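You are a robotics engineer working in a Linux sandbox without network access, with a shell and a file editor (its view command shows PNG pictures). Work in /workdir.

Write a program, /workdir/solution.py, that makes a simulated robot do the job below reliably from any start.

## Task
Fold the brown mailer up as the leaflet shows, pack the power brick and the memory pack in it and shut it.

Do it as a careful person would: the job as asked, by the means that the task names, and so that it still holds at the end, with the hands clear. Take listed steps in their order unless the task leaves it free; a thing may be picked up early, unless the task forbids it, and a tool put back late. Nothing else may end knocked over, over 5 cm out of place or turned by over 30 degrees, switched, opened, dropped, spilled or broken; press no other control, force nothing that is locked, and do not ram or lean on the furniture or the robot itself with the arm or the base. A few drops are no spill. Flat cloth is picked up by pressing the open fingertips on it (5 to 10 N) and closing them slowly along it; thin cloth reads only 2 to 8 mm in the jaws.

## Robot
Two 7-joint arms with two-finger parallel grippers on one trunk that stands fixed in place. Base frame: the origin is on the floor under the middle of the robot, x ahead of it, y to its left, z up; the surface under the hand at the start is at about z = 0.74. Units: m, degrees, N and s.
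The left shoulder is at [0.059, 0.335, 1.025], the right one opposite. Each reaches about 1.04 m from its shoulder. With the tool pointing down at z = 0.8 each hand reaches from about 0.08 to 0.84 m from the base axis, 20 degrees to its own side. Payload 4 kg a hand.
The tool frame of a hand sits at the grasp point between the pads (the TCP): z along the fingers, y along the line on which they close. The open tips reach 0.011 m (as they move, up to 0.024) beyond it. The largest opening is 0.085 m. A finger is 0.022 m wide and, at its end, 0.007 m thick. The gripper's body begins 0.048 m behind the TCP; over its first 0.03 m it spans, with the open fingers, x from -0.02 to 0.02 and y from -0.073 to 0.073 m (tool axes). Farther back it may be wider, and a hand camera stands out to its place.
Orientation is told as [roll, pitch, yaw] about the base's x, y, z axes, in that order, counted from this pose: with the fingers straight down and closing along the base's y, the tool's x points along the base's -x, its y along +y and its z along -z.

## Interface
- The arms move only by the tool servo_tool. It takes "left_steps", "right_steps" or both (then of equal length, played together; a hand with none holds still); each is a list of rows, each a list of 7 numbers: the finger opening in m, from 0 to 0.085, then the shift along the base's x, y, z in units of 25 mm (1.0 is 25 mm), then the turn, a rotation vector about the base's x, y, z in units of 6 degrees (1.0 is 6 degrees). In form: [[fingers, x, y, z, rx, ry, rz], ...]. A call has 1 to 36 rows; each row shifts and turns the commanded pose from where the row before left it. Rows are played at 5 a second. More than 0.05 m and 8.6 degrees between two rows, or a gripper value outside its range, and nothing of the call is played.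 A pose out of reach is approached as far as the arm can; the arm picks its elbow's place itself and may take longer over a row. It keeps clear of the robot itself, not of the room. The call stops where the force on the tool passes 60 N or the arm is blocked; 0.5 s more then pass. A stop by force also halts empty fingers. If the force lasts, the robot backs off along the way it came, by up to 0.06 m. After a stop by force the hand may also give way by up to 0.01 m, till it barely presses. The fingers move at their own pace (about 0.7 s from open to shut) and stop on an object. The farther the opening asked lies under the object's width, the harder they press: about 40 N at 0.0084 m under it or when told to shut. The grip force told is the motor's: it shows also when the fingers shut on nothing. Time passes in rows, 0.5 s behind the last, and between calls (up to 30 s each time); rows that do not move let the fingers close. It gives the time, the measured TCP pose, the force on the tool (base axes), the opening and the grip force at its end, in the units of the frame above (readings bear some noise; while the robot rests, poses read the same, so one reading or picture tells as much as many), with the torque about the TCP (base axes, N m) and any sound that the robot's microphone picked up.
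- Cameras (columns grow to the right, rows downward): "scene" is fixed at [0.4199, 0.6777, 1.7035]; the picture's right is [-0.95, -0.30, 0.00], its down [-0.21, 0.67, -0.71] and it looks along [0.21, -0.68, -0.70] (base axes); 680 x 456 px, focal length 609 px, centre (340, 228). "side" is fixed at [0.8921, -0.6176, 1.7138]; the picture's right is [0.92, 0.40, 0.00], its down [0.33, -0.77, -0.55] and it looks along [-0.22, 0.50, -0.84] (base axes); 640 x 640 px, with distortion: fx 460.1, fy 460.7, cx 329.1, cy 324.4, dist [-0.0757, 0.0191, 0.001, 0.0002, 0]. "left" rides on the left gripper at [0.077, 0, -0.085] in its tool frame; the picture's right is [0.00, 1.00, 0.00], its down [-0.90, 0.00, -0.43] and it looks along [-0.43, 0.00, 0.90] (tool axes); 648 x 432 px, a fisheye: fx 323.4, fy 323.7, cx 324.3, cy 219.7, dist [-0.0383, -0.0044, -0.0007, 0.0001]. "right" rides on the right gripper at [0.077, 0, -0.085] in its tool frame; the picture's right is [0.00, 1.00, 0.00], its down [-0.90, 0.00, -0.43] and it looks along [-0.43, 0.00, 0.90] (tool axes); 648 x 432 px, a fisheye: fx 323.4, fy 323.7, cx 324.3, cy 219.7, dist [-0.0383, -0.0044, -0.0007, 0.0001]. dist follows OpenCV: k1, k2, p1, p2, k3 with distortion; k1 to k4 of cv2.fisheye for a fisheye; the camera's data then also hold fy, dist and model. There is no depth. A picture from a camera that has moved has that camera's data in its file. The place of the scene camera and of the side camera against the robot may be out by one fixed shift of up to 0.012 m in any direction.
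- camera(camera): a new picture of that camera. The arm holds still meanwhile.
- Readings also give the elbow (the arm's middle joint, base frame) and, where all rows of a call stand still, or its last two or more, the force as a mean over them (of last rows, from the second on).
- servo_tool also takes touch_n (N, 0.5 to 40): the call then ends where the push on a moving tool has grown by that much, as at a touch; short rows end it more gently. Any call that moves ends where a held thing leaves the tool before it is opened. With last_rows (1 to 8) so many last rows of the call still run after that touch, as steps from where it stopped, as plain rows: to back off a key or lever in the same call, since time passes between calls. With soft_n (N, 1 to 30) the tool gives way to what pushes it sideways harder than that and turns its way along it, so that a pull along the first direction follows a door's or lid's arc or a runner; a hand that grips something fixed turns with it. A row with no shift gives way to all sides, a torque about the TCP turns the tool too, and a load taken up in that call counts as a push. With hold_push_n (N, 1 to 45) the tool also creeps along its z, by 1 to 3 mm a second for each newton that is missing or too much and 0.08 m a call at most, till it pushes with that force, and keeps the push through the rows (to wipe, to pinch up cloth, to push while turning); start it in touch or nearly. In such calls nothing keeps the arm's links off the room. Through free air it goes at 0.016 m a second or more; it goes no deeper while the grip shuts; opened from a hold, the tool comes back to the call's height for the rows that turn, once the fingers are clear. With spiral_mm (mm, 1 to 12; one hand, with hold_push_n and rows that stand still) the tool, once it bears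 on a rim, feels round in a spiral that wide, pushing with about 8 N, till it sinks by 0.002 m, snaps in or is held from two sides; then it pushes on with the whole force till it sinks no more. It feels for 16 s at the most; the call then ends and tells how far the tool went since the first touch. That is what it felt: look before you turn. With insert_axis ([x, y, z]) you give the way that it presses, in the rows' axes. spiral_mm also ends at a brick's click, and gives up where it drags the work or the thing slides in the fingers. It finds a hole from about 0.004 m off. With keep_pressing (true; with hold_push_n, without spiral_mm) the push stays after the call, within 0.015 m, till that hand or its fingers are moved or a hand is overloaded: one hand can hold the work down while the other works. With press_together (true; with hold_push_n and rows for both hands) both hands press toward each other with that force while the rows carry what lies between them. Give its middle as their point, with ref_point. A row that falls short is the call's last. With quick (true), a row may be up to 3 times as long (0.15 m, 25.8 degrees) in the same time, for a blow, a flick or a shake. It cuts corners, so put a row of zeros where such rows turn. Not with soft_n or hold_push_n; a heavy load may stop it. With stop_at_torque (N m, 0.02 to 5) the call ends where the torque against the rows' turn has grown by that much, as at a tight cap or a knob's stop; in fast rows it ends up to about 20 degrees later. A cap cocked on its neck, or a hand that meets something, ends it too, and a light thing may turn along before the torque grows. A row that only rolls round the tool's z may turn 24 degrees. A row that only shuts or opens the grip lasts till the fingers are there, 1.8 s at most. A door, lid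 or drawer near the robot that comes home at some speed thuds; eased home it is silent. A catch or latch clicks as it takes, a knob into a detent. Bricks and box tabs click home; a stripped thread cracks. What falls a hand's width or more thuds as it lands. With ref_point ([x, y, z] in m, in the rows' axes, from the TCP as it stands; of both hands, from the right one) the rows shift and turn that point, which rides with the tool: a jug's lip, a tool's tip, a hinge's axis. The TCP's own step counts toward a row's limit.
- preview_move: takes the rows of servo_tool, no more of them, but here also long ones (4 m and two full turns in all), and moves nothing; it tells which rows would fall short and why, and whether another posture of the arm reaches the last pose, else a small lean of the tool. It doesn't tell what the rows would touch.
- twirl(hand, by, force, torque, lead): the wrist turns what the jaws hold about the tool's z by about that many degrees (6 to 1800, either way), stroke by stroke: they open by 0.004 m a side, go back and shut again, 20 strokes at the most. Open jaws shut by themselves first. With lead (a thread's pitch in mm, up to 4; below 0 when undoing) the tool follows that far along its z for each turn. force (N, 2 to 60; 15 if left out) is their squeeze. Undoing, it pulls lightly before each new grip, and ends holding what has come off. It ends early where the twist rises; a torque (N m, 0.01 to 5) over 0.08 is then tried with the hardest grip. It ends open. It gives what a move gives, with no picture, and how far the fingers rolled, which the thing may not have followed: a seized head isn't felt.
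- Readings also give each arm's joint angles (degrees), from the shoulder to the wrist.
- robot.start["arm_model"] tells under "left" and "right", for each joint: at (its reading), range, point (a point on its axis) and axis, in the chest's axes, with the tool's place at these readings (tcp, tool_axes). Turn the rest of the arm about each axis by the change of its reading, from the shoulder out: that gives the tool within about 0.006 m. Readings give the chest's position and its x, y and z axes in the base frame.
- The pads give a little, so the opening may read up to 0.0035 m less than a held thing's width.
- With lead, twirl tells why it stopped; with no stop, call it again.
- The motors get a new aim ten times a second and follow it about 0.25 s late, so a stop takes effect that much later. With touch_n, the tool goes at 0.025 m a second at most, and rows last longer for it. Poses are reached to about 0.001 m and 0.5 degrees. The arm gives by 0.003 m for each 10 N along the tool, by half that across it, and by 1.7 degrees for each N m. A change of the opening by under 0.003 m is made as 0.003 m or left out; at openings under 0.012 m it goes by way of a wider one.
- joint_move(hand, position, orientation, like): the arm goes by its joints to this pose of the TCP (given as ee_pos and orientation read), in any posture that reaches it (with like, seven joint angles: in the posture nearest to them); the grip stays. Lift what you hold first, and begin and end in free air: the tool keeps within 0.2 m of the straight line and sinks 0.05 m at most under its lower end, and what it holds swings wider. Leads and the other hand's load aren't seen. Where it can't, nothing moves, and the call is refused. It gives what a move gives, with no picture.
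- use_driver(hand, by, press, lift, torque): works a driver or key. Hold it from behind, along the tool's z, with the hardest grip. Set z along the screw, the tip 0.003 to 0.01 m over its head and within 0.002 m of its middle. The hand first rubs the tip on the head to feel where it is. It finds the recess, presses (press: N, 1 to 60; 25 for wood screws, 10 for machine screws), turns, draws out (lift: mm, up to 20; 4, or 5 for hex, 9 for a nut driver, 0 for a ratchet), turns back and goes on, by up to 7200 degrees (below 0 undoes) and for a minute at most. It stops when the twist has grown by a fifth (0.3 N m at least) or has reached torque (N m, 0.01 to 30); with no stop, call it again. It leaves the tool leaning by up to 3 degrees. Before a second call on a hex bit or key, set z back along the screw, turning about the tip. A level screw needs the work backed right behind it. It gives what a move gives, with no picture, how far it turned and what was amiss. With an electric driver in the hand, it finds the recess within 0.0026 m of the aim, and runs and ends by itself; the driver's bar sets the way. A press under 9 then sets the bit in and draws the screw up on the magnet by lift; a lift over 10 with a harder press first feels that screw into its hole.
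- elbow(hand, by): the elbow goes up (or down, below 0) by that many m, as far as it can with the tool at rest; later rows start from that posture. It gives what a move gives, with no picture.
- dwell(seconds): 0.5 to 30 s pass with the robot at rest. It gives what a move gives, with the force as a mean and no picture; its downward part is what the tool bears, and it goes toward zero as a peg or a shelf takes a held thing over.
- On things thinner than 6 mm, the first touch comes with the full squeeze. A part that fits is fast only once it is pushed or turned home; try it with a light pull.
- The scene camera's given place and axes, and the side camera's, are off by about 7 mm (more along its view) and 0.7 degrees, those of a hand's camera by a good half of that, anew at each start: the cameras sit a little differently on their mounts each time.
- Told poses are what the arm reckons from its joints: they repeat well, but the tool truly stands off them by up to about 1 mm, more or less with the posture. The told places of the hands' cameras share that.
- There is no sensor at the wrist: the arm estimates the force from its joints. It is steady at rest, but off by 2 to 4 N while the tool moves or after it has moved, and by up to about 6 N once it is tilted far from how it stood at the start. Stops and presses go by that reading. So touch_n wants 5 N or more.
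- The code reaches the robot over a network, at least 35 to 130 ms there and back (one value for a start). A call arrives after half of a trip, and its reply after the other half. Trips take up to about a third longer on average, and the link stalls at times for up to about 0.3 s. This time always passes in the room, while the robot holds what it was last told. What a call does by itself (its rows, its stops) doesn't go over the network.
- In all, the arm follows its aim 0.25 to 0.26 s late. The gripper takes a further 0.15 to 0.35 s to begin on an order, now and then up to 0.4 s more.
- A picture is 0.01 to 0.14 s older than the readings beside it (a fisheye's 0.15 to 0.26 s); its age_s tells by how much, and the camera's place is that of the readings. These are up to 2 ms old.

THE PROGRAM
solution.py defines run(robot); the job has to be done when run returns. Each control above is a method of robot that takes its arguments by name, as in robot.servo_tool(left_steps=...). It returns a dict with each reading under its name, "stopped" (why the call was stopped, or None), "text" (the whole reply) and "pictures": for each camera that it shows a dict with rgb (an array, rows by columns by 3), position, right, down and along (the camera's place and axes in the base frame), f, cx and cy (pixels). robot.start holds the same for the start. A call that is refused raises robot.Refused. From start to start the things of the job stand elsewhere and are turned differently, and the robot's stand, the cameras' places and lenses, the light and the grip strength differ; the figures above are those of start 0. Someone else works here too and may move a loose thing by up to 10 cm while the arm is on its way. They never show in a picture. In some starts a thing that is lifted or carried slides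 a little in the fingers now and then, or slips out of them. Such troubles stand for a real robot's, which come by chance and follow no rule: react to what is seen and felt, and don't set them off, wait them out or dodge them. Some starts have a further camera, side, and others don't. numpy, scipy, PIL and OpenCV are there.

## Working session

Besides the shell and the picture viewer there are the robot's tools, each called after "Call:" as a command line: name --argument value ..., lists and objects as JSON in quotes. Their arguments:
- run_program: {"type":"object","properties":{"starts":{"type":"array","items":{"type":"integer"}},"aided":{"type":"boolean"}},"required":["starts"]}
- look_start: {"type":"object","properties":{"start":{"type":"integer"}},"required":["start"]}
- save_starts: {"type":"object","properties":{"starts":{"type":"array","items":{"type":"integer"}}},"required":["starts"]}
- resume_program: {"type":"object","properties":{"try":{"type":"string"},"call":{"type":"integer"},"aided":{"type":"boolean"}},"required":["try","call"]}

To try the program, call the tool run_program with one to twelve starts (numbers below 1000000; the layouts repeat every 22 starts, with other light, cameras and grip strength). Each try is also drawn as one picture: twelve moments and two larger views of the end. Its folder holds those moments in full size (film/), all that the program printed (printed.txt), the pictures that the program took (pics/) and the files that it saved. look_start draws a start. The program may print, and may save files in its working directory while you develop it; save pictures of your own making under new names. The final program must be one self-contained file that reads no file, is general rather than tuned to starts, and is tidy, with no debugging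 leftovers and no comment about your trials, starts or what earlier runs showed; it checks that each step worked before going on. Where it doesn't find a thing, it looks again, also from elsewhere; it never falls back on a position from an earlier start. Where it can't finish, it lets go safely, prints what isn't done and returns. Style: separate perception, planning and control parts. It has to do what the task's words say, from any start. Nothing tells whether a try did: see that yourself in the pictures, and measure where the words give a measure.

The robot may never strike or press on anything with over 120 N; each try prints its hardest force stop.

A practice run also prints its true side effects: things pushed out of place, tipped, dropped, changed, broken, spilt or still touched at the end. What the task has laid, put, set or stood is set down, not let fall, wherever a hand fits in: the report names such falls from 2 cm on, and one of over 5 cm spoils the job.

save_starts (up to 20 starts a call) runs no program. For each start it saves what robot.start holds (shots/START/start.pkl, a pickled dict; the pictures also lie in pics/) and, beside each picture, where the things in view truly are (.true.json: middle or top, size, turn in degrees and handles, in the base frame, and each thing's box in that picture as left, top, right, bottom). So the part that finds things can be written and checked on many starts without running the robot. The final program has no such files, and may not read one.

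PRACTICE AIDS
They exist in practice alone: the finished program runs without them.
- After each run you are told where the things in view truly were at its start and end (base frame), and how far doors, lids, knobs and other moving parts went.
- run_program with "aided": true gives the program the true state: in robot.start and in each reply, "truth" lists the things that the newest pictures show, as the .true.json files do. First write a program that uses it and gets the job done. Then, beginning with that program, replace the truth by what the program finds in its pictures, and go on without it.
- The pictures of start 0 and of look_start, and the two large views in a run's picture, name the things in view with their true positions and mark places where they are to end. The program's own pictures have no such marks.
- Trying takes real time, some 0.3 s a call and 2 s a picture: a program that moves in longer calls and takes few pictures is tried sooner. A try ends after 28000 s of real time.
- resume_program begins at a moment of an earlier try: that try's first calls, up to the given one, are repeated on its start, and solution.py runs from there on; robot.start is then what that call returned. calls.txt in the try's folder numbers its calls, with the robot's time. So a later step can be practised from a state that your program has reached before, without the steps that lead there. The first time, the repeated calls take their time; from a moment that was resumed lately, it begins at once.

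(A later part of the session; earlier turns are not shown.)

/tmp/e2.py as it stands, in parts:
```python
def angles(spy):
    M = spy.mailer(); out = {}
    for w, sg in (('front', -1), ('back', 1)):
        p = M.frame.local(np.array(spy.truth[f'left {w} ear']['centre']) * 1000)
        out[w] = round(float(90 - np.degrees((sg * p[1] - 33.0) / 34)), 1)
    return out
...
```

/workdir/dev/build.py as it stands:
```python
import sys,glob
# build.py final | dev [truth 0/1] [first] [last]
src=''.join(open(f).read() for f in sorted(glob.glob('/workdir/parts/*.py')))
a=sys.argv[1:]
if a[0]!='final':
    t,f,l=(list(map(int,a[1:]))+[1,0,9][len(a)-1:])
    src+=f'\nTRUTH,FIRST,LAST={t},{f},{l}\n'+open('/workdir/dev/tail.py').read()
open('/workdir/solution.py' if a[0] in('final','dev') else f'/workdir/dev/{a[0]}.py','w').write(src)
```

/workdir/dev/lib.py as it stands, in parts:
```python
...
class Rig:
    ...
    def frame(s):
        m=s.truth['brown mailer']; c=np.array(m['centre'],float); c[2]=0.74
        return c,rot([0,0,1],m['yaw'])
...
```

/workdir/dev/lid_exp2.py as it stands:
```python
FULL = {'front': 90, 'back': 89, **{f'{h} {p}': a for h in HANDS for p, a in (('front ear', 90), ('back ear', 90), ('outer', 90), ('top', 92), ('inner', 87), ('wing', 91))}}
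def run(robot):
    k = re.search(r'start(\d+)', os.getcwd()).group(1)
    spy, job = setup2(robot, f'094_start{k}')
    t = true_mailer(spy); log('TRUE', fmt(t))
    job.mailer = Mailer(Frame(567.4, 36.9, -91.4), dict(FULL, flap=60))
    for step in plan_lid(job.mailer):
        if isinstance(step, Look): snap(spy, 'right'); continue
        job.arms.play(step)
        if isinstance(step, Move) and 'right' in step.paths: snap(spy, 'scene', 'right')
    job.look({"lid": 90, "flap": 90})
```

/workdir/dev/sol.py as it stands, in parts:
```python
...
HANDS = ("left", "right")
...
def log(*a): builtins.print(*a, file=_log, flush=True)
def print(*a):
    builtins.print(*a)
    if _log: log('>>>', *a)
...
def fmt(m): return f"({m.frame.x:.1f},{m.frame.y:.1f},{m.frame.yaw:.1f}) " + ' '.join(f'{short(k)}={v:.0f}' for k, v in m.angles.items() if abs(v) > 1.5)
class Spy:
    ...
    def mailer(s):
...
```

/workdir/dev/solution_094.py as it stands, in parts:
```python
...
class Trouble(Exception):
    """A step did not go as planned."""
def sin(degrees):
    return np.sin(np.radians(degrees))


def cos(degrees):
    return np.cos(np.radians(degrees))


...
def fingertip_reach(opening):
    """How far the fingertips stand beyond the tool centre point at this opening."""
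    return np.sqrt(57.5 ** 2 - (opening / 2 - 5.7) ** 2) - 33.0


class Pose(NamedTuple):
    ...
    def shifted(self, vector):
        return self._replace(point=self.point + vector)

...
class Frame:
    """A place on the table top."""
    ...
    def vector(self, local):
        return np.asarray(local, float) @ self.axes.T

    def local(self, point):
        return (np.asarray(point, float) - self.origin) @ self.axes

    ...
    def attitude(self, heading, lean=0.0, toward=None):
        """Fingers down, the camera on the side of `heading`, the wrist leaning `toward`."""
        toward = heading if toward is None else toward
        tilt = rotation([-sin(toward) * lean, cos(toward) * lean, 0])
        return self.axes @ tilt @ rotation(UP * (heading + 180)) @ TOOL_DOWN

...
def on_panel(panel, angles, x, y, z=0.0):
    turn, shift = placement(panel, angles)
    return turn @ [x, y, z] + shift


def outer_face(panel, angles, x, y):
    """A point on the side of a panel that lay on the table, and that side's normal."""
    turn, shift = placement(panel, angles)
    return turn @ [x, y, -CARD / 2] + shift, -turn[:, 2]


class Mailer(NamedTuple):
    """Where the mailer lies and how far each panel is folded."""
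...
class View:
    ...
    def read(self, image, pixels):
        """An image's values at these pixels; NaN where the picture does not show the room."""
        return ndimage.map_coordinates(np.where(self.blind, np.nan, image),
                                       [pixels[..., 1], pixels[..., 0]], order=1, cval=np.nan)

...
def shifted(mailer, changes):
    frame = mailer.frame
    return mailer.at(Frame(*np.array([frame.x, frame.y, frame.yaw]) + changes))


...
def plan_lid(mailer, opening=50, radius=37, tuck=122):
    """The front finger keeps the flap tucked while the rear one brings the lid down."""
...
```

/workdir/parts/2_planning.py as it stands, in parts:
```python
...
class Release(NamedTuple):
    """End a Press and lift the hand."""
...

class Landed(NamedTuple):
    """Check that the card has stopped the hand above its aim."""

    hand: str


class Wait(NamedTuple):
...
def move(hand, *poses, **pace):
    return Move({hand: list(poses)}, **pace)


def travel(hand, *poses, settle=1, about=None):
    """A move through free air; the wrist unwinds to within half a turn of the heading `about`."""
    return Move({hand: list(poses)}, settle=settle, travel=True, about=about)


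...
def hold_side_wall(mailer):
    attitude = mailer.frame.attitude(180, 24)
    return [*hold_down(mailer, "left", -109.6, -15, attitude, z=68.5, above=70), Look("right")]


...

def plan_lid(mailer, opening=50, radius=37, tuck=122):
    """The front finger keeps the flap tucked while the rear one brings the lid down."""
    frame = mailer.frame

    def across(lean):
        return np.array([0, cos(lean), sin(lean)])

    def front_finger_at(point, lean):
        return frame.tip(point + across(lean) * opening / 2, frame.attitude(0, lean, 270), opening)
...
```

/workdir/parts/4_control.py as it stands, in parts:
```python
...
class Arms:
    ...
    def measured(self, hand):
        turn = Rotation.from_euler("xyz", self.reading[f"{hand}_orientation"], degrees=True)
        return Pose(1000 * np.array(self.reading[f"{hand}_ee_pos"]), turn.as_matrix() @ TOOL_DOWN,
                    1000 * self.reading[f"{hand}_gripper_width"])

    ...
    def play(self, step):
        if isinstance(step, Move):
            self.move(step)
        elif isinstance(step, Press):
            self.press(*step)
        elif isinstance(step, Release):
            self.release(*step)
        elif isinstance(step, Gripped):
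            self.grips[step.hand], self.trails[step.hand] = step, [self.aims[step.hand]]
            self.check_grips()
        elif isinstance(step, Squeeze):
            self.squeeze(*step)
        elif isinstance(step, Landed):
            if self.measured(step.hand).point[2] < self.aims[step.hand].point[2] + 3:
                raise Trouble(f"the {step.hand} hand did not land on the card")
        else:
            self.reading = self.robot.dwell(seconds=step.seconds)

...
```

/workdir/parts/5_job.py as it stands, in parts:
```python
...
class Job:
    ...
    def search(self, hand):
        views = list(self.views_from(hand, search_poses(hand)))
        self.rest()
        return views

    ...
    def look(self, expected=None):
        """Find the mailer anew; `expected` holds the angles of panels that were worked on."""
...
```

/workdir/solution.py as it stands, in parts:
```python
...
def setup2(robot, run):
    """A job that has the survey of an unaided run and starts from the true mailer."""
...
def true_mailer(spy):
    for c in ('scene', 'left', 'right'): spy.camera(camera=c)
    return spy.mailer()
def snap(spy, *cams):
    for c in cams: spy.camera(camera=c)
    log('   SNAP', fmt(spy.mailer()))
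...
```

View /workdir/view/jam.png

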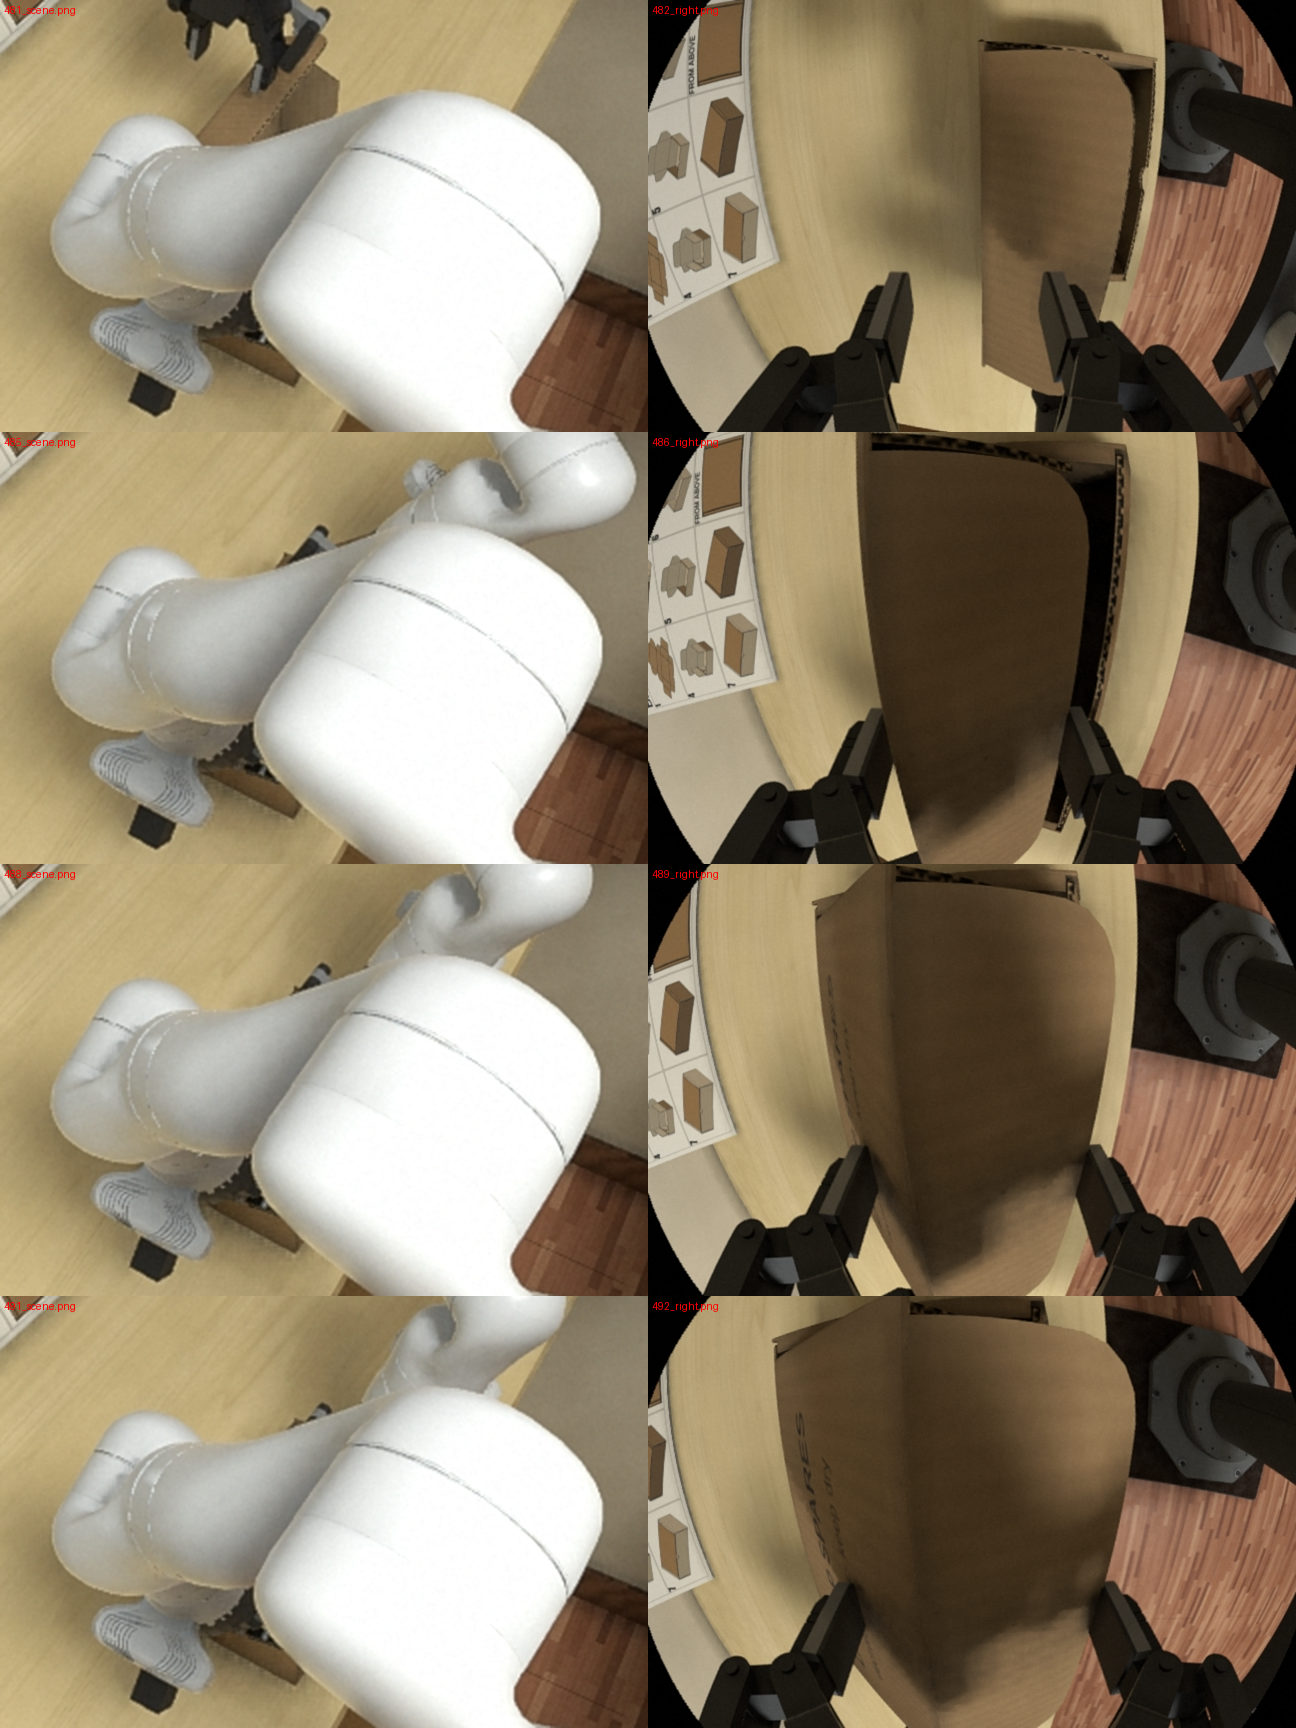

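```bash
cd /workdir && for r in runs/079_* runs/087_* runs/088_* runs/094_*; do echo -n "$(basename $r | sed 's/start//'):$(grep -c dwell $r/calls.txt)/$(wc -l < $r/calls.txt) "; done; echo; cat > dev/roof.py <<'E'
"""Where the lid and flap come to lie between the two fingertips, for each pose of the tucking stroke."""
import sys,importlib.util,numpy as np
from scipy.optimize import brentq
sys.dont_write_bytecode=True
def load(p):
    sp=importlib.util.spec_from_file_location('S',p); S=importlib.util.module_from_spec(sp); sp.loader.exec_module(S); return S
def roof(S,front,rear,lid0):
    def state(L):
        def off(f):
            p,n=S.outer_face('flap',{'back':90,'lid':L,'flap':f},0,249); return (front-p)@n
        f=brentq(off,30,170); p,n=S.outer_face('flap',{'back':90,'lid':L,'flap':f},0,249)
        q,m=S.outer_face('lid',{'back':90,'lid':L},0,249)
        along=(q-S.outer_face('lid',{'back':90,'lid':L},0,248)[0])
        return f,np.linalg.norm(front-p),(rear-q)@m,(q-rear)@along
    L=lid0
    try:
        while state(L)[2]<0 and state(L)[3]>0: L+=0.1
        f,r,gap,down=state(L)
    except ValueError: return None
    e=S.on_panel('flap',{'back':90,'lid':L,'flap':f},0,310.5)
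    return L,f,r,gap,down,e[1],e[2]
def table(S,angles,dy=0,dz=0,show=True):
    m=S.Mailer(S.Frame(0,0,0),dict({'back':90,'front':90},**angles)); L=angles.get('lid',0); out=[]
    moves=[s for s in S.plan_lid(m) if isinstance(s,S.Move) and 'right' in s.paths and not s.travel]
    for p in moves[0].paths['right']:
        tip=m.frame.local(p.point+p.attitude[:,2]*S.fingertip_reach(p.opening))+[0,dy,dz]; a=p.attitude[:,1]*np.sign(p.attitude[1,1])
        r=roof(S,tip-a*p.opening/2,tip+a*p.opening/2,L)
        if r: L=r[0]; out.append(r)
        if show: print(np.round(tip[1:]), 'front z %.0f'%(tip-a*p.opening/2)[2], r and 'lid %.0f flap %.0f front finger at %.0f; rear gap %.0f, %.0f below the fold; edge (%.0f, %.0f)'%r)
    return np.array(out)
if __name__=='__main__':
    S=load(sys.argv[1]); table(S,{'flap':60})
    for dy,dz in ((3,0),(-3,0),(0,2),(0,-2),(3,-2),(-3,2)):
        o=table(S,{'flap':60},dy,dz,False); print(dy,dz,'farthest %.1f'%o[:,2].max(),'entry y %.1f'%np.interp(-69.4,-o[6:,6],o[6:,5]),'last z %.0f'%o[-1,6])
E
python dev/roof.py dev/solution_094.py
```

```text
079_100:13/437 079_101:13/415 079_102:13/409 079_103:13/458 079_104:13/408 079_105:15/467 079_106:13/421 079_107:13/446 079_108:13/434 079_109:14/452 079_110:13/405 079_111:13/434 087_112:13/426 087_113:13/412 087_114:13/439 087_115:13/414 087_116:13/422 087_117:13/409 087_118:13/441 087_119:13/417 087_120:13/451 087_121:13/424 087_122:13/438 087_123:13/431 088_124:13/412 088_125:13/447 088_126:13/407 088_127:13/425 088_128:13/432 088_129:9/371 088_130:13/477 088_131:13/409 088_132:13/418 088_133:13/406 088_134:14/445 088_135:13/407 094_136:13/435 094_137:13/431 094_138:13/436 094_139:15/473 094_140:13/433 094_141:13/422 094_142:13/458 094_143:13/424 094_144:13/435 094_145:14/437 094_146:13/426 094_147:13/455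 
[ 59. 219.] front z 215 lid 0 flap 48 front finger at 37; rear gap 21, -33 below the fold; edge (16, 230)
[ 54. 211.] front z 208 lid 0 flap 62 front finger at 37; rear gap 16, -26 below the fold; edge (7, 218)
[ 50. 202.] front z 199 lid 0 flap 77 front finger at 37; rear gap 12, -17 below the fold; edge (2, 203)
[ 49. 193.] front z 189 lid 0 flap 91 front finger at 37; rear gap 11, -7 below the fold; edge (-0, 187)
[ 50. 184.] front z 181 lid 0 flap 105 front finger at 37; rear gap 12, 1 below the fold; edge (2, 173)
[ 44. 170.] front z 167 lid 0 flap 119 front finger at 48; rear gap 6, 15 below the fold; edge (8, 159)
[ 31. 164.] front z 160 lid 4 flap 119 front finger at 54; rear gap 0, 21 below the fold; edge (2, 155)
[ 20. 157.] front z 153 lid 11 flap 119 front finger at 55; rear gap 0, 25 below the fold; edge (-9, 147)
[ 10. 149.] front z 144 lid 19 flap 119 front finger at 54; rear gap 0, 30 below the fold; edge (-18, 137)
[  1. 140.] front z 133 lid 27 flap 119 front finger at 54; rear gap 0, 34 below the fold; edge (-27, 126)
[ -7. 129.] front z 122 lid 35 flap 119 front finger at 52; rear gap 0, 39 below the fold; edge (-34, 113)
[-13. 118.] front z 109 lid 43 flap 119 front finger at 50; rear gap 0, 43 below the fold; edge (-39, 98)
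[-18. 106.] front z 96 lid 52 flap 119 front finger at 47; rear gap 0, 47 below the fold; edge (-42, 82)
[-21.  93.] front z 83 lid 62 flap 120 front finger at 43; rear gap 0, 51 below the fold; edge (-42, 65)
[-26.  86.] front z 75 lid 69 flap 116 front finger at 38; rear gap 0, 50 below the fold; edge (-45, 52)
3 0 farthest 55.7 entry y -38.4 last z 54
-3 0 farthest 53.8 entry y -45.7 last z 50
0 2 farthest 53.9 entry y -42.5 last z 55
0 -2 farthest 55.5 entry y -41.3 last z 49
3 -2 farthest 56.5 entry y -37.8 last z 51
-3 2 farthest 53.0 entry y -46.3 last z 53
```

```bash
cd /workdir && python - <<'E'
import re
p='parts/2_planning.py'; s=open(p).read()
s=s.replace('''class Landed(NamedTuple):''','''class Unwedged(NamedTuple):
    """Check that nothing pries the open jaws farther apart."""

    hand: str


class Landed(NamedTuple):''')
old=s[s.index('def plan_lid('):]
new='''def plan_lid(mailer, opening=42, radius=29, tuck=122):
    """The front finger keeps the flap tucked while the rear one brings the lid down.

    The jaws are narrow enough for the front fingertip to stay well clear of the flap's free edge.
    """
    frame = mailer.frame

    def across(lean):
        return np.array([0, cos(lean), sin(lean)])

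    def front_finger_at(point, lean):
        return frame.tip(point + across(lean) * opening / 2, frame.attitude(0, lean, 270), opening)

    def on_flap(lid, flap, gap=0):
        lean = np.interp(lid, (10, 68), (8, 25))
        point, normal = outer_face("flap", {"back": 90, "lid": lid, "flap": flap}, 0, 249 + radius)
        return front_finger_at(point + normal * (gap + max(0, 7 * across(lean) @ normal)), lean)

    def on_lid(y, z, lean):
        return front_finger_at([0, y, z] - opening * across(lean), lean)

    lid, flap = mailer.angle("lid") + mailer.angle("back") - 90, mailer.angle("flap") - 5
    above = on_flap(lid, flap, 25)
    _, edge_y, edge_z = on_panel("flap", mailer.angles, 0, 310.5)
    if lid > 80 or edge_y > -66 and edge_z < 60:
        tucking = [travel("right", on_lid(-34, 190, 12), on_lid(-34, 115, 12))]
    else:
        tucking = [
            travel("right", above.shifted(frame.vector([115, -50, 25])),
                   above.shifted(frame.vector([0, -25, 15])), above, on_flap(lid, flap, 6)),
            move("right", *[on_flap(lid, angle) for angle in np.linspace(flap, 105, 5)],
                 *[on_flap(angle, np.interp(angle, (20, 55), (tuck - 8, tuck)))
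                   for angle in np.linspace(min(lid + 6, 55), 65, 9)],
                 on_flap(69, tuck - 4), stride=6, settle=1), Unwedged("right"),
            move("right", on_lid(-23, 97, 22), on_lid(-31, 93, 16), stride=6)]
    return [*hold_side_wall(mailer), *tucking,
            move("right", on_lid(-34, 82, 12), on_lid(-36, 66, 8), stride=6), Wait(4),
            move("right", on_lid(-36, 90, 8), on_lid(-36, 190, 8), stride=20), Release("left", 100)]
'''
s=s.replace(old,new); open(p,'w').write(s)
p='parts/4_control.py'; s=open(p).read()
s=s.replace('''        elif isinstance(step, Landed):''','''        elif isinstance(step, Unwedged):
            if self.measured(step.hand).opening > self.aims[step.hand].opening + 5:
                raise Trouble(f"card is wedged in the {step.hand} hand")
        elif isinstance(step, Landed):''')
open(p,'w').write(s)
E
python dev/build.py cand && python dev/roof.py dev/cand.py && python - <<'E'
import sys; sys.path.insert(0,'/workdir/dev')
from roof import *
S=load('/workdir/dev/cand.py')
for a in ({'lid':36,'flap':64},{'lid':20,'flap':70}):
    print(a); table(S,a)
for p in ('/workdir/dev/solution_094.py','/workdir/dev/cand.py'):
    S=load(p); m=S.Mailer(S.Frame(0,0,0),{'back':90,'front':90,'flap':60}); print(p)
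    moves=[s for s in S.plan_lid(m) if isinstance(s,S.Move) and 'right' in s.paths and not s.travel]
    for q in moves[0].paths['right'][-2:]+moves[1].paths['right']+moves[2].paths['right']:
        tip=m.frame.local(q.point+q.attitude[:,2]*S.fingertip_reach(q.opening)); a=q.attitude[:,1]*np.sign(q.attitude[1,1])
        print('  front',np.round(tip-a*q.opening/2)[1:],'rear',np.round(tip+a*q.opening/2)[1:])
E
```

```text
[ 62. 214.] front z 211 lid 0 flap 46 front finger at 30; rear gap 20, -28 below the fold; edge (17, 232)
[ 57. 208.] front z 205 lid 0 flap 61 front finger at 29; rear gap 15, -22 below the fold; edge (8, 219)
[ 54. 200.] front z 198 lid 0 flap 76 front finger at 29; rear gap 12, -14 below the fold; edge (2, 204)
[ 53. 193.] front z 190 lid 0 flap 91 front finger at 29; rear gap 11, -7 below the fold; edge (-0, 188)
[ 54. 186.] front z 183 lid 0 flap 105 front finger at 29; rear gap 12, 0 below the fold; edge (2, 173)
[ 44. 178.] front z 175 lid 0 flap 112 front finger at 41; rear gap 2, 8 below the fold; edge (4, 166)
[ 31. 173.] front z 169 lid 6 flap 112 front finger at 43; rear gap 0, 13 below the fold; edge (-6, 159)
[ 18. 166.] front z 162 lid 13 flap 112 front finger at 43; rear gap 0, 17 below the fold; edge (-17, 150)
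[  7. 157.] front z 152 lid 21 flap 113 front finger at 43; rear gap 0, 21 below the fold; edge (-25, 138)
[ -2. 147.] front z 142 lid 28 flap 114 front finger at 43; rear gap 0, 26 below the fold; edge (-33, 126)
[-10. 136.] front z 130 lid 36 flap 115 front finger at 42; rear gap 0, 30 below the fold; edge (-38, 112)
[-17. 125.] front z 117 lid 44 flap 117 front finger at 41; rear gap 0, 34 below the fold; edge (-42, 97)
[-22. 112.] front z 104 lid 53 flap 118 front finger at 39; rear gap 0, 38 below the fold; edge (-44, 82)
[-26. 100.] front z 91 lid 61 flap 119 front finger at 36; rear gap 0, 41 below the fold; edge (-43, 65)
[-29.  92.] front z 83 lid 67 flap 117 front finger at 32; rear gap 0, 41 below the fold; edge (-45, 54)
3 0 farthest 44.1 entry y -39.1 last z 57
-3 0 farthest 42.6 entry y -47.9 last z 53
0 2 farthest 42.5 entry y -44.2 last z 57
0 -2 farthest 43.8 entry y -42.5 last z 52
3 -2 farthest 44.7 entry y -38.3 last z 54
-3 2 farthest 41.9 entry y -48.8 last z 55
{'lid': 36, 'flap': 64}
[-18. 172.] front z 166 lid 36 flap 56 front finger at 29; rear gap 14, -3 below the fold; edge (-70, 164)
[-17. 165.] front z 159 lid 36 flap 71 front finger at 29; rear gap 11, 4 below the fold; edge (-68, 149)
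[-15. 159.] front z 154 lid 36 flap 82 front finger at 29; rear gap 9, 9 below the fold; edge (-63, 137)
[-12. 154.] front z 149 lid 36 flap 93 front finger at 29; rear gap 9, 15 below the fold; edge (-56, 127)
[ -8. 150.] front z 145 lid 36 flap 105 front finger at 29; rear gap 10, 21 below the fold; edge (-48, 118)
[ -9. 138.] front z 131 lid 36 flap 116 front finger at 40; rear gap 1, 30 below the fold; edge (-38, 112)
[-12. 133.] front z 127 lid 38 flap 116 front finger at 41; rear gap 0, 31 below the fold; edge (-39, 108)
[-15. 129.] front z 122 lid 41 flap 116 front finger at 41; rear gap 0, 33 below the fold; edge (-41, 102)
[-17. 124.] front z 117 lid 45 flap 117 front finger at 40; rear gap 0, 35 below the fold; edge (-42, 96)
[-19. 119.] front z 112 lid 48 flap 118 front finger at 40; rear gap 0, 36 below the fold; edge (-43, 90)
[-21. 114.] front z 107 lid 51 flap 118 front finger at 39; rear gap 0, 38 below the fold; edge (-43, 84)
[-23. 110.] front z 102 lid 54 flap 118 front finger at 38; rear gap 0, 39 below the fold; edge (-44, 78)
[-24. 105.] front z 96 lid 58 flap 118 front finger at 37; rear gap 0, 40 below the fold; edge (-44, 72)
[-26. 100.] front z 91 lid 61 flap 119 front finger at 36; rear gap 0, 41 below the fold; edge (-43, 65)
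[-29.  92.] front z 83 lid 67 flap 117 front finger at 32; rear gap 0, 41 below the fold; edge (-45, 54)
{'lid': 20, 'flap': 70}
[ 13. 192.] front z 188 lid 20 flap 61 front finger at 29; rear gap 15, -9 below the fold; edge (-40, 191)
[ 12. 185.] front z 181 lid 20 flap 74 front finger at 29; rear gap 13, -3 below the fold; edge (-41, 178)
[ 13. 180.] front z 176 lid 20 flap 85 front finger at 29; rear gap 11, 3 below the fold; edge (-39, 166)
[ 14. 175.] front z 171 lid 20 flap 95 front finger at 29; rear gap 11, 8 below the fold; edge (-35, 156)
[ 17. 170.] front z 166 lid 20 flap 105 front finger at 29; rear gap 12, 13 below the fold; edge (-30, 147)
[ 10. 160.] front z 155 lid 20 flap 113 front finger at 41; rear gap 2, 20 below the fold; edge (-24, 140)
[  4. 154.] front z 148 lid 24 flap 114 front finger at 43; rear gap 0, 23 below the fold; edge (-28, 134)
[ -2. 147.] front z 141 lid 29 flap 114 front finger at 43; rear gap 0, 26 below the fold; edge (-33, 125)
[ -8. 140.] front z 134 lid 34 flap 115 front finger at 42; rear gap 0, 29 below the fold; edge (-37, 116)
[-13. 132.] front z 126 lid 39 flap 116 front finger at 41; rear gap 0, 32 below the fold; edge (-40, 107)
[-17. 124.] front z 117 lid 44 flap 117 front finger at 41; rear gap 0, 34 below the fold; edge (-42, 97)
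[-20. 116.] front z 109 lid 50 flap 118 front finger at 39; rear gap 0, 37 below the fold; edge (-43, 87)
[-23. 108.] front z 100 lid 55 flap 118 front finger at 38; rear gap 0, 39 below the fold; edge (-44, 76)
[-26. 100.] front z 91 lid 61 flap 119 front finger at 36; rear gap 0, 41 below the fold; edge (-43, 65)
[-29.  92.] front z 83 lid 67 flap 117 front finger at 32; rear gap 0, 41 below the fold; edge (-45, 54)
/workdir/dev/solution_094.py
  front [-44.  83.] rear [  2. 104.]
  front [-48.  75.] rear [-3. 96.]
  front [-64.  77.] rear [-18.  96.]
  front [-78.  79.] rear [-30.  93.]
  front [-83.  72.] rear [-34.  82.]
  front [-86.  59.] rear [-36.  66.]
/workdir/dev/cand.py
  front [-45.  91.] rear [ -6. 108.]
  front [-48.  83.] rear [-10. 101.]
  front [-62.  81.] rear [-23.  97.]
  front [-71.  81.] rear [-31.  93.]
  front [-75.  73.] rear [-34.  82.]
  front [-78.  60.] rear [-36.  66.]
```

```bash
cd /workdir && bash dev/exp.sh 2 < dev/lid_exp2.py; cat > dev/cutlog.sh <<'E'
#!/bin/bash
cat $(ls -d /workdir/runs/*_start* | sort | tail -1)/log.txt | grep -v SNAP | sed -E 's/ (LO|RO|LT|RT|LI|RI|LBE|RBE|LFE|RFE|LW|RW)=-?[0-9]+//g' | cut -c1-170
E
```

```text
(no output)
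```

Call:
resume_program --try "094_start139" --call 418 --aided true

```text
start 139: the program ran to its end; ended at 1083 s after 33 calls; force stops 0; side effects: none; picture: runs/098_start139/film.png
truly, at the start (base frame, m): brown mailer middle [0.597, -0.017, 0.741], turned -84.0 degrees; power brick middle [0.829, 0.24, 0.752], turned 134.0 degrees; brown mailer inside top [0.601, -0.016, 0.743], turned -84.0 degrees; memory pack middle [0.737, -0.381, 0.749], turned -16.0 degrees; brown mailer right front ear middle [0.516, -0.153, 0.741], turned to -0.0 degrees (shut 90.0, open 0.0); brown mailer right wall top middle [0.615, -0.19, 0.741], turned to 0.0 degrees (shut 90.0, open 0.0); brown mailer right inner wall middle [0.619, -0.227, 0.741], turned to 0.0 degrees (shut 90.0, open 0.0); brown mailer right outer wall middle [0.611, -0.153, 0.741], turned to 0.0 degrees (shut 90.0, open 0.0); brown mailer front wall middle [0.502, -0.026, 0.741], turned to 0.0 degrees (shut 90.0, open 0.0); brown mailer right back ear middle [0.704, -0.134, 0.741], turned to 0.0 degrees (shut 90.0, open 0.0); brown mailer back wall middle [0.692, -0.007, 0.741], turned to -0.0 degrees (shut 90.0, open 0.0); brown mailer left front ear middle [0.49, 0.101, 0.741], turned to -0.0 degrees (shut 90.0, open 0.0); brown mailer right lid wing middle [0.798, -0.114, 0.741], turned to 0.0 degrees (shut 90.0, open 0.0); brown mailer left outer wall middle [0.583, 0.12, 0.741], turned to 0.0 degrees (shut 90.0, open 0.0); brown mailer lid middle [0.785, 0.003, 0.741], turned to -0.0 degrees (shut 90.0, open 0.0); brown mailer left back ear middle [0.677, 0.12, 0.741], turned to 0.0 degrees (shut 90.0, open 0.0)
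truly, at the end (base frame, m): brown mailer middle [0.568, 0.035, 0.741], turned -91.0 degrees; power brick middle [0.576, 0.052, 0.755], turned 180.0 degrees; brown mailer inside top [0.572, 0.035, 0.743], turned -91.0 degrees; memory pack middle [0.577, -0.019, 0.752], turned 4.0 degrees; brown mailer right wall top middle [0.566, -0.065, 0.809], turned to 90.5 degrees (shut 90.0, open 0.0); brown mailer left wall top middle [0.569, 0.135, 0.809], turned to 92.8 degrees (shut 90.0, open 0.0); brown mailer right outer wall middle [0.566, -0.068, 0.776], turned to 89.6 degrees (shut 90.0, open 0.0); brown mailer right lid wing middle [0.567, -0.056, 0.782], turned to 92.0 degrees (shut 90.0, open 0.0); brown mailer left outer wall middle [0.569, 0.139, 0.776], turned to 89.6 degrees (shut 90.0, open 0.0); brown mailer left lid wing middle [0.57, 0.126, 0.782], turned to 91.3 degrees (shut 90.0, open 0.0); brown mailer right inner wall middle [0.566, -0.061, 0.776], turned to 88.9 degrees (shut 90.0, open 0.0); brown mailer left inner wall middle [0.569, 0.131, 0.776], turned to 86.6 degrees (shut 90.0, open 0.0); brown mailer lid middle [0.568, 0.035, 0.807], turned to 91.1 degrees (shut 90.0, open 0.0); brown mailer front wall middle [0.506, 0.036, 0.775], turned to 89.3 degrees (shut 90.0, open 0.0); brown mailer tuck flap middle [0.509, 0.036, 0.774], turned to 88.6 degrees (shut 90.0, open 0.0); brown mailer back wall middle [0.629, 0.034, 0.776], turned to 91.1 degrees (shut 90.0, open 0.0)
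truly, parts that move: brown mailer right front ear turns from 90 (shut) to 0 (open) degrees: -0 at the start, -0 to 89.6 on the way, 89.5 at the end; brown mailer right wall top turns from 90 (shut) to 0 (open) degrees: 0 at the start, 0 to 90.9 on the way, 90.5 at the end; brown mailer right inner wall turns from 90 (shut) to 0 (open) degrees: 0 at the start, 0 to 88.9 on the way, 88.9 at the end; brown mailer right outer wall turns from 90 (shut) to 0 (open) degrees: 0 at the start, 0 to 89.6 on the way, 89.6 at the end; brown mailer front wall turns from 90 (shut) to 0 (open) degrees: 0 at the start, 0 to 90.6 on the way, 89.3 at the end; brown mailer right back ear turns from 90 (shut) to 0 (open) degrees: 0 at the start, 0 to 0 on the way, 0 at the end; brown mailer back wall turns from 90 (shut) to 0 (open) degrees: -0 at the start, -0 to 91.1 on the way, 91.1 at the end; brown mailer left front ear turns from 90 (shut) to 0 (open) degrees: -0 at the start, -0 to 90 on the way, 89.8 at the end
```

```bash
bash /workdir/dev/cutlog.sh
```

```text
TRUE (567.7,35.3,-91.0) flap=61
[4] 1038s servo L21(-112,-14,81) f[-2,2,0] g0 e395 | (567.7,35.4,-90.6) front=91 back=89 flap=61
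[5] 1040s servo L6(-110,-14,66) f[-2,-1,9] g0 e394 | 
[6] 1041s servo L4(-110,-14,65) f[-5,-3,25] g0 e401 | 
[7] 1042s servo L3(-111,-14,65) f[-2,1,26] g0 e402 | 
[9] 1048s servo R23(-1,67,218) f[0,-2,0] g42 e-140 | (567.6,35.2,-90.8)
[12] 1056s servo R36(-3,-27,103) f[-1,-5,5] g44 e-106 | (567.6,35.2,-90.9) back=91 lid=58 flap=113
[13] 1057s servo R3(-3,-31,95) f[0,-3,4] g44 e-99 | back=90 lid=64 flap=111
[16] 1058s servo R5(-2,-46,89) f[-1,-1,-1] g42 e-113 | (567.6,34.9,-90.8) front=89 back=91 lid=72 flap=103
   ! stopped in row 5 (right hand): the held thing left the tool; the commanded pose is now the measured one
[17] 1060s servo L3(-111,-14,65) f[-3,2,26] g0 e408 | 
[18] 1061s servo R1(-3,-51,88) f[0,-3,0] g42 e-119 | lid=74 flap=102
[21] 1062s servo R5(-3,-56,63) f[0,1,2] g42 e-125 | lid=91 flap=88
[24] 1067s dwell | (567.5,34.9,-91.0)
[25] 1069s servo R7(-3,-57,187) f[-1,0,-2] g42 e-156 | (567.6,34.9,-90.8) flap=89
[28] 1070s servo L4(-111,-13,84) f[-1,5,-2] g0 e404 | 
[29] 1072s servo L3(-111,-13,164) f[-1,2,-2] g0 e400 | 
[30] 1077s servo L23(-232,-52,270) f[0,1,0] g0 e378 | 
[31] 1082s servo R25(229,-45,270) f[0,-2,-2] g0 e-319 | (567.6,35.0,-90.8)
  look (567.6,35.0,-90.9) front=89 back=91 lid=91 flap=89 q0.95 ERR [+0.4 +1.3 -0.5] lid+7
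```

```bash
cd /workdir && sed -i 's/opening=42, radius=29, tuck=122/opening=42, radius=29, tuck=127/; s/(tuck - 8, tuck)/(tuck - 13, tuck)/; s/on_flap(69, tuck - 4)/on_flap(69, tuck - 6)/' parts/2_planning.py && sed -i 's/self.aims\[step.hand\].opening + 5:/self.aims[step.hand].opening + 7:/' parts/4_control.py && python dev/build.py cand && python dev/roof.py dev/cand.py | tail -14 && cat > dev/lid_exp3.py <<'E'
FULL = {'front': 90, 'back': 89, **{f'{h} {p}': a for h in HANDS for p, a in (('front ear', 90), ('back ear', 90), ('outer', 90), ('top', 92), ('inner', 87), ('wing', 91))}}
def run(robot):
    k = re.search(r'start(\d+)', os.getcwd()).group(1)
    spy, job = setup2(robot, f'094_start{k}')
    t = true_mailer(spy); log('TRUE', fmt(t))
    job.mailer = Mailer(Frame(t.frame.x + DX, t.frame.y + DY, t.frame.yaw + DYAW), dict(FULL, flap=60, lid=DLID))
    for step in plan_lid(job.mailer):
        if isinstance(step, Look): snap(spy, 'right'); continue
        job.arms.play(step)
    job.look({"lid": 90, "flap": 90})
E
(cat dev/lid_exp3.py; echo 'DX, DY, DYAW, DLID = -3.5, 1, -1, 0') | bash dev/exp.sh 2
```

```text
[ 18. 166.] front z 162 lid 13 flap 112 front finger at 43; rear gap 0, 17 below the fold; edge (-17, 150)
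[  8. 157.] front z 152 lid 21 flap 114 front finger at 43; rear gap 0, 22 below the fold; edge (-25, 138)
[ -1. 147.] front z 141 lid 28 flap 116 front finger at 43; rear gap 0, 27 below the fold; edge (-31, 125)
[ -9. 136.] front z 129 lid 36 flap 118 front finger at 43; rear gap 0, 31 below the fold; edge (-36, 112)
[-14. 124.] front z 117 lid 43 flap 120 front finger at 42; rear gap 0, 36 below the fold; edge (-39, 98)
[-19. 112.] front z 104 lid 51 flap 121 front finger at 40; rear gap 0, 40 below the fold; edge (-40, 83)
[-23. 100.] front z 91 lid 60 flap 122 front finger at 37; rear gap 0, 43 below the fold; edge (-40, 67)
[-27.  92.] front z 84 lid 67 flap 119 front finger at 33; rear gap 0, 43 below the fold; edge (-42, 56)
3 0 farthest 44.6 entry y -36.1 last z 58
-3 0 farthest 42.6 entry y -44.2 last z 54
0 2 farthest 42.8 entry y -40.8 last z 58
0 -2 farthest 43.9 entry y -39.0 last z 53
3 -2 farthest 45.1 entry y -35.2 last z 56
-3 2 farthest 41.9 entry y -45.0 last z 56
```

Call:
resume_program --try "094_start139" --call 418 --aided true

```text
start 139: the program ran to its end; ended at 1079 s after 21 calls; force stops 0; side effects: none; picture: runs/099_start139/film.png
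truly, at the start (base frame, m): brown mailer middle [0.597, -0.017, 0.741], turned -84.0 degrees; power brick middle [0.829, 0.24, 0.752], turned 134.0 degrees; brown mailer inside top [0.601, -0.016, 0.743], turned -84.0 degrees; memory pack middle [0.737, -0.381, 0.749], turned -16.0 degrees; brown mailer right front ear middle [0.516, -0.153, 0.741], turned to -0.0 degrees (shut 90.0, open 0.0); brown mailer right wall top middle [0.615, -0.19, 0.741], turned to 0.0 degrees (shut 90.0, open 0.0); brown mailer right inner wall middle [0.619, -0.227, 0.741], turned to 0.0 degrees (shut 90.0, open 0.0); brown mailer right outer wall middle [0.611, -0.153, 0.741], turned to 0.0 degrees (shut 90.0, open 0.0); brown mailer front wall middle [0.502, -0.026, 0.741], turned to 0.0 degrees (shut 90.0, open 0.0); brown mailer right back ear middle [0.704, -0.134, 0.741], turned to 0.0 degrees (shut 90.0, open 0.0); brown mailer back wall middle [0.692, -0.007, 0.741], turned to -0.0 degrees (shut 90.0, open 0.0); brown mailer left front ear middle [0.49, 0.101, 0.741], turned to -0.0 degrees (shut 90.0, open 0.0); brown mailer right lid wing middle [0.798, -0.114, 0.741], turned to 0.0 degrees (shut 90.0, open 0.0); brown mailer left outer wall middle [0.583, 0.12, 0.741], turned to 0.0 degrees (shut 90.0, open 0.0); brown mailer lid middle [0.785, 0.003, 0.741], turned to -0.0 degrees (shut 90.0, open 0.0); brown mailer left back ear middle [0.677, 0.12, 0.741], turned to 0.0 degrees (shut 90.0, open 0.0)
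truly, at the end (base frame, m): brown mailer middle [0.567, 0.035, 0.741], turned -91.0 degrees; power brick middle [0.575, 0.053, 0.755], turned 180.0 degrees; brown mailer inside top [0.571, 0.035, 0.743], turned -91.0 degrees; memory pack middle [0.577, -0.019, 0.752], turned 3.0 degrees; brown mailer right wall top middle [0.566, -0.065, 0.809], turned to 90.8 degrees (shut 90.0, open 0.0); brown mailer left wall top middle [0.569, 0.135, 0.809], turned to 92.9 degrees (shut 90.0, open 0.0); brown mailer right outer wall middle [0.566, -0.068, 0.776], turned to 89.6 degrees (shut 90.0, open 0.0); brown mailer right lid wing middle [0.567, -0.056, 0.782], turned to 92.0 degrees (shut 90.0, open 0.0); brown mailer left outer wall middle [0.569, 0.139, 0.776], turned to 89.6 degrees (shut 90.0, open 0.0); brown mailer left lid wing middle [0.57, 0.127, 0.782], turned to 91.3 degrees (shut 90.0, open 0.0); brown mailer right inner wall middle [0.566, -0.061, 0.776], turned to 88.6 degrees (shut 90.0, open 0.0); brown mailer left inner wall middle [0.569, 0.132, 0.776], turned to 86.4 degrees (shut 90.0, open 0.0); brown mailer lid middle [0.568, 0.035, 0.807], turned to 91.1 degrees (shut 90.0, open 0.0); brown mailer front wall middle [0.505, 0.036, 0.775], turned to 89.2 degrees (shut 90.0, open 0.0); brown mailer tuck flap middle [0.508, 0.036, 0.774], turned to 88.6 degrees (shut 90.0, open 0.0); brown mailer back wall middle [0.628, 0.034, 0.776], turned to 91.1 degrees (shut 90.0, open 0.0)
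truly, parts that move: brown mailer right front ear turns from 90 (shut) to 0 (open) degrees: -0 at the start, -0 to 89.6 on the way, 89.5 at the end; brown mailer right wall top turns from 90 (shut) to 0 (open) degrees: 0 at the start, 0 to 90.9 on the way, 90.8 at the end; brown mailer right inner wall turns from 90 (shut) to 0 (open) degrees: 0 at the start, 0 to 88.6 on the way, 88.6 at the end; brown mailer right outer wall turns from 90 (shut) to 0 (open) degrees: 0 at the start, 0 to 89.6 on the way, 89.6 at the end; brown mailer front wall turns from 90 (shut) to 0 (open) degrees: 0 at the start, 0 to 90.6 on the way, 89.2 at the end; brown mailer right back ear turns from 90 (shut) to 0 (open) degrees: 0 at the start, 0 to 0 on the way, 0 at the end; brown mailer back wall turns from 90 (shut) to 0 (open) degrees: -0 at the start, -0 to 91.1 on the way, 91.1 at the end; brown mailer left front ear turns from 90 (shut) to 0 (open) degrees: -0 at the start, -0 to 89.8 on the way, 89.5 at the end
```

```bash
cd /workdir; bash dev/cutlog.sh; (cat dev/lid_exp3.py; echo 'DX, DY, DYAW, DLID = 3.5, -1, 1, 0') | bash dev/exp.sh 2
```

```text
TRUE (567.7,35.3,-91.0) flap=61
[4] 1037s servo L21(-110,-16,82) f[-1,2,-2] g0 e395 | (567.7,35.4,-90.6) front=91 back=89 flap=61
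[5] 1039s servo L6(-110,-16,66) f[-3,-1,10] g0 e394 | 
[6] 1040s servo L4(-109,-15,66) f[-4,-4,23] g0 e397 | 
[7] 1042s servo L3(-110,-15,66) f[-2,1,22] g0 e398 | 
[9] 1047s servo R23(2,63,218) f[-2,0,-1] g42 e-142 | 
[10] 1055s servo R36(-2,-27,103) f[1,-5,4] g43 e-105 | back=91 lid=58 flap=114
[11] 1056s servo R3(-2,-32,94) f[0,-3,4] g43 e-98 | lid=65 flap=111
[12] 1057s servo R5(-2,-53,87) f[2,0,0] g42 e-116 | (567.2,35.2,-91.0) front=89 lid=75 flap=101
[13] 1059s servo R5(-3,-59,63) f[-1,0,2] g42 e-123 | lid=91 flap=88
[14] 1064s dwell | 
[15] 1066s servo R7(-3,-59,187) f[0,-3,-1] g41 e-157 | (567.3,35.2,-90.9)
[16] 1067s servo L4(-111,-15,86) f[1,3,0] g0 e398 | flap=89
[17] 1068s servo L3(-111,-15,166) f[-1,4,-1] g0 e390 | (567.2,35.2,-91.0)
[18] 1073s servo L23(-230,-56,270) f[-3,0,-1] g0 e373 | 
[19] 1079s servo R25(228,-48,270) f[0,-2,-2] g0 e-318 | (567.3,35.3,-90.8)
  look (567.4,35.2,-90.9) front=89 back=91 lid=91 flap=89 q0.91 ERR [+0.1 +1.4 -0.5] lid+5
```

Call:
resume_program --try "094_start139" --call 418 --aided true

```text
start 139: the program ran to its end; ended at 1079 s after 21 calls; force stops 0; side effects: none; picture: runs/100_start139/film.png
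truly, at the start (base frame, m): brown mailer middle [0.597, -0.017, 0.741], turned -84.0 degrees; power brick middle [0.829, 0.24, 0.752], turned 134.0 degrees; brown mailer inside top [0.601, -0.016, 0.743], turned -84.0 degrees; memory pack middle [0.737, -0.381, 0.749], turned -16.0 degrees; brown mailer right front ear middle [0.516, -0.153, 0.741], turned to -0.0 degrees (shut 90.0, open 0.0); brown mailer right wall top middle [0.615, -0.19, 0.741], turned to 0.0 degrees (shut 90.0, open 0.0); brown mailer right inner wall middle [0.619, -0.227, 0.741], turned to 0.0 degrees (shut 90.0, open 0.0); brown mailer right outer wall middle [0.611, -0.153, 0.741], turned to 0.0 degrees (shut 90.0, open 0.0); brown mailer front wall middle [0.502, -0.026, 0.741], turned to 0.0 degrees (shut 90.0, open 0.0); brown mailer right back ear middle [0.704, -0.134, 0.741], turned to 0.0 degrees (shut 90.0, open 0.0); brown mailer back wall middle [0.692, -0.007, 0.741], turned to -0.0 degrees (shut 90.0, open 0.0); brown mailer left front ear middle [0.49, 0.101, 0.741], turned to -0.0 degrees (shut 90.0, open 0.0); brown mailer right lid wing middle [0.798, -0.114, 0.741], turned to 0.0 degrees (shut 90.0, open 0.0); brown mailer left outer wall middle [0.583, 0.12, 0.741], turned to 0.0 degrees (shut 90.0, open 0.0); brown mailer lid middle [0.785, 0.003, 0.741], turned to -0.0 degrees (shut 90.0, open 0.0); brown mailer left back ear middle [0.677, 0.12, 0.741], turned to 0.0 degrees (shut 90.0, open 0.0)
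truly, at the end (base frame, m): brown mailer middle [0.567, 0.035, 0.741], turned -91.0 degrees; power brick middle [0.575, 0.052, 0.755], turned 180.0 degrees; brown mailer inside top [0.571, 0.035, 0.743], turned -91.0 degrees; memory pack middle [0.576, -0.019, 0.752], turned 3.0 degrees; brown mailer right wall top middle [0.566, -0.065, 0.81], turned to 89.7 degrees (shut 90.0, open 0.0); brown mailer left wall top middle [0.569, 0.135, 0.809], turned to 92.9 degrees (shut 90.0, open 0.0); brown mailer right outer wall middle [0.565, -0.069, 0.776], turned to 89.6 degrees (shut 90.0, open 0.0); brown mailer left outer wall middle [0.569, 0.138, 0.776], turned to 89.6 degrees (shut 90.0, open 0.0); brown mailer left lid wing middle [0.569, 0.126, 0.782], turned to 91.3 degrees (shut 90.0, open 0.0); brown mailer right lid wing middle [0.566, -0.056, 0.782], turned to 92.0 degrees (shut 90.0, open 0.0); brown mailer right inner wall middle [0.566, -0.061, 0.776], turned to 89.7 degrees (shut 90.0, open 0.0); brown mailer left inner wall middle [0.569, 0.131, 0.776], turned to 86.5 degrees (shut 90.0, open 0.0); brown mailer lid middle [0.567, 0.035, 0.807], turned to 91.0 degrees (shut 90.0, open 0.0); brown mailer front wall middle [0.505, 0.036, 0.775], turned to 89.2 degrees (shut 90.0, open 0.0); brown mailer tuck flap middle [0.508, 0.036, 0.774], turned to 88.6 degrees (shut 90.0, open 0.0); brown mailer back wall middle [0.628, 0.034, 0.776], turned to 91.1 degrees (shut 90.0, open 0.0)
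truly, parts that move: brown mailer right front ear turns from 90 (shut) to 0 (open) degrees: -0 at the start, -0 to 89.6 on the way, 89.5 at the end; brown mailer right wall top turns from 90 (shut) to 0 (open) degrees: 0 at the start, 0 to 90.9 on the way, 89.7 at the end; brown mailer right inner wall turns from 90 (shut) to 0 (open) degrees: 0 at the start, 0 to 89.7 on the way, 89.7 at the end; brown mailer right outer wall turns from 90 (shut) to 0 (open) degrees: 0 at the start, 0 to 89.6 on the way, 89.6 at the end; brown mailer front wall turns from 90 (shut) to 0 (open) degrees: 0 at the start, 0 to 90.6 on the way, 89.2 at the end; brown mailer right back ear turns from 90 (shut) to 0 (open) degrees: 0 at the start, 0 to 0 on the way, 0 at the end; brown mailer back wall turns from 90 (shut) to 0 (open) degrees: -0 at the start, -0 to 91.1 on the way, 91.1 at the end; brown mailer left front ear turns from 90 (shut) to 0 (open) degrees: -0 at the start, -0 to 90 on the way, 89.5 at the end
```

```bash
cd /workdir; bash dev/cutlog.sh; (cat dev/lid_exp3.py; echo 'DX, DY, DYAW, DLID = 0, 1, 0, 0') | bash dev/exp.sh 2
```

```text
TRUE (567.7,35.3,-91.0) flap=61
[4] 1038s servo L21(-108,-14,81) f[-2,3,0] g0 e393 | (567.7,35.4,-90.6) front=91 back=89 flap=61
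[5] 1039s servo L6(-108,-13,67) f[-2,-1,10] g0 e394 | 
[6] 1041s servo L4(-107,-12,67) f[-3,-4,27] g0 e397 | 
[7] 1042s servo L3(-107,-13,67) f[-2,3,23] g0 e397 | 
[9] 1047s servo R23(-0,71,218) f[-1,-1,-1] g42 e-141 | 
[10] 1055s servo R36(0,-20,102) f[0,-2,3] g43 e-107 | back=90 lid=56 flap=123
[11] 1056s servo R3(0,-24,95) f[0,-3,3] g43 e-103 | back=91 lid=61 flap=121
[12] 1058s servo R5(1,-47,88) f[-1,1,0] g42 e-123 | (567.2,34.9,-91.0) front=90 lid=73 flap=102
[13] 1059s servo R5(1,-52,64) f[-1,0,1] g42 e-128 | front=89 lid=91 flap=88
[14] 1064s dwell | flap=89
[15] 1066s servo R7(2,-53,187) f[-1,0,-4] g42 e-159 | (567.3,34.9,-90.9)
[16] 1067s servo L4(-108,-13,86) f[-1,3,0] g0 e397 | 
[17] 1068s servo L3(-109,-13,167) f[1,4,-1] g0 e389 | (567.2,34.9,-91.0)
[18] 1074s servo L23(-228,-49,270) f[-2,1,-1] g0 e375 | (567.4,35.1,-91.0)
[19] 1079s servo R25(232,-41,270) f[0,-2,-1] g0 e-319 | (567.3,35.0,-90.8)
  look (567.4,35.0,-90.9) front=89 back=91 lid=91 flap=89 q0.95 ERR [-0.6 +0.6 -0.3] lid+9 LO+6 RI-3
```

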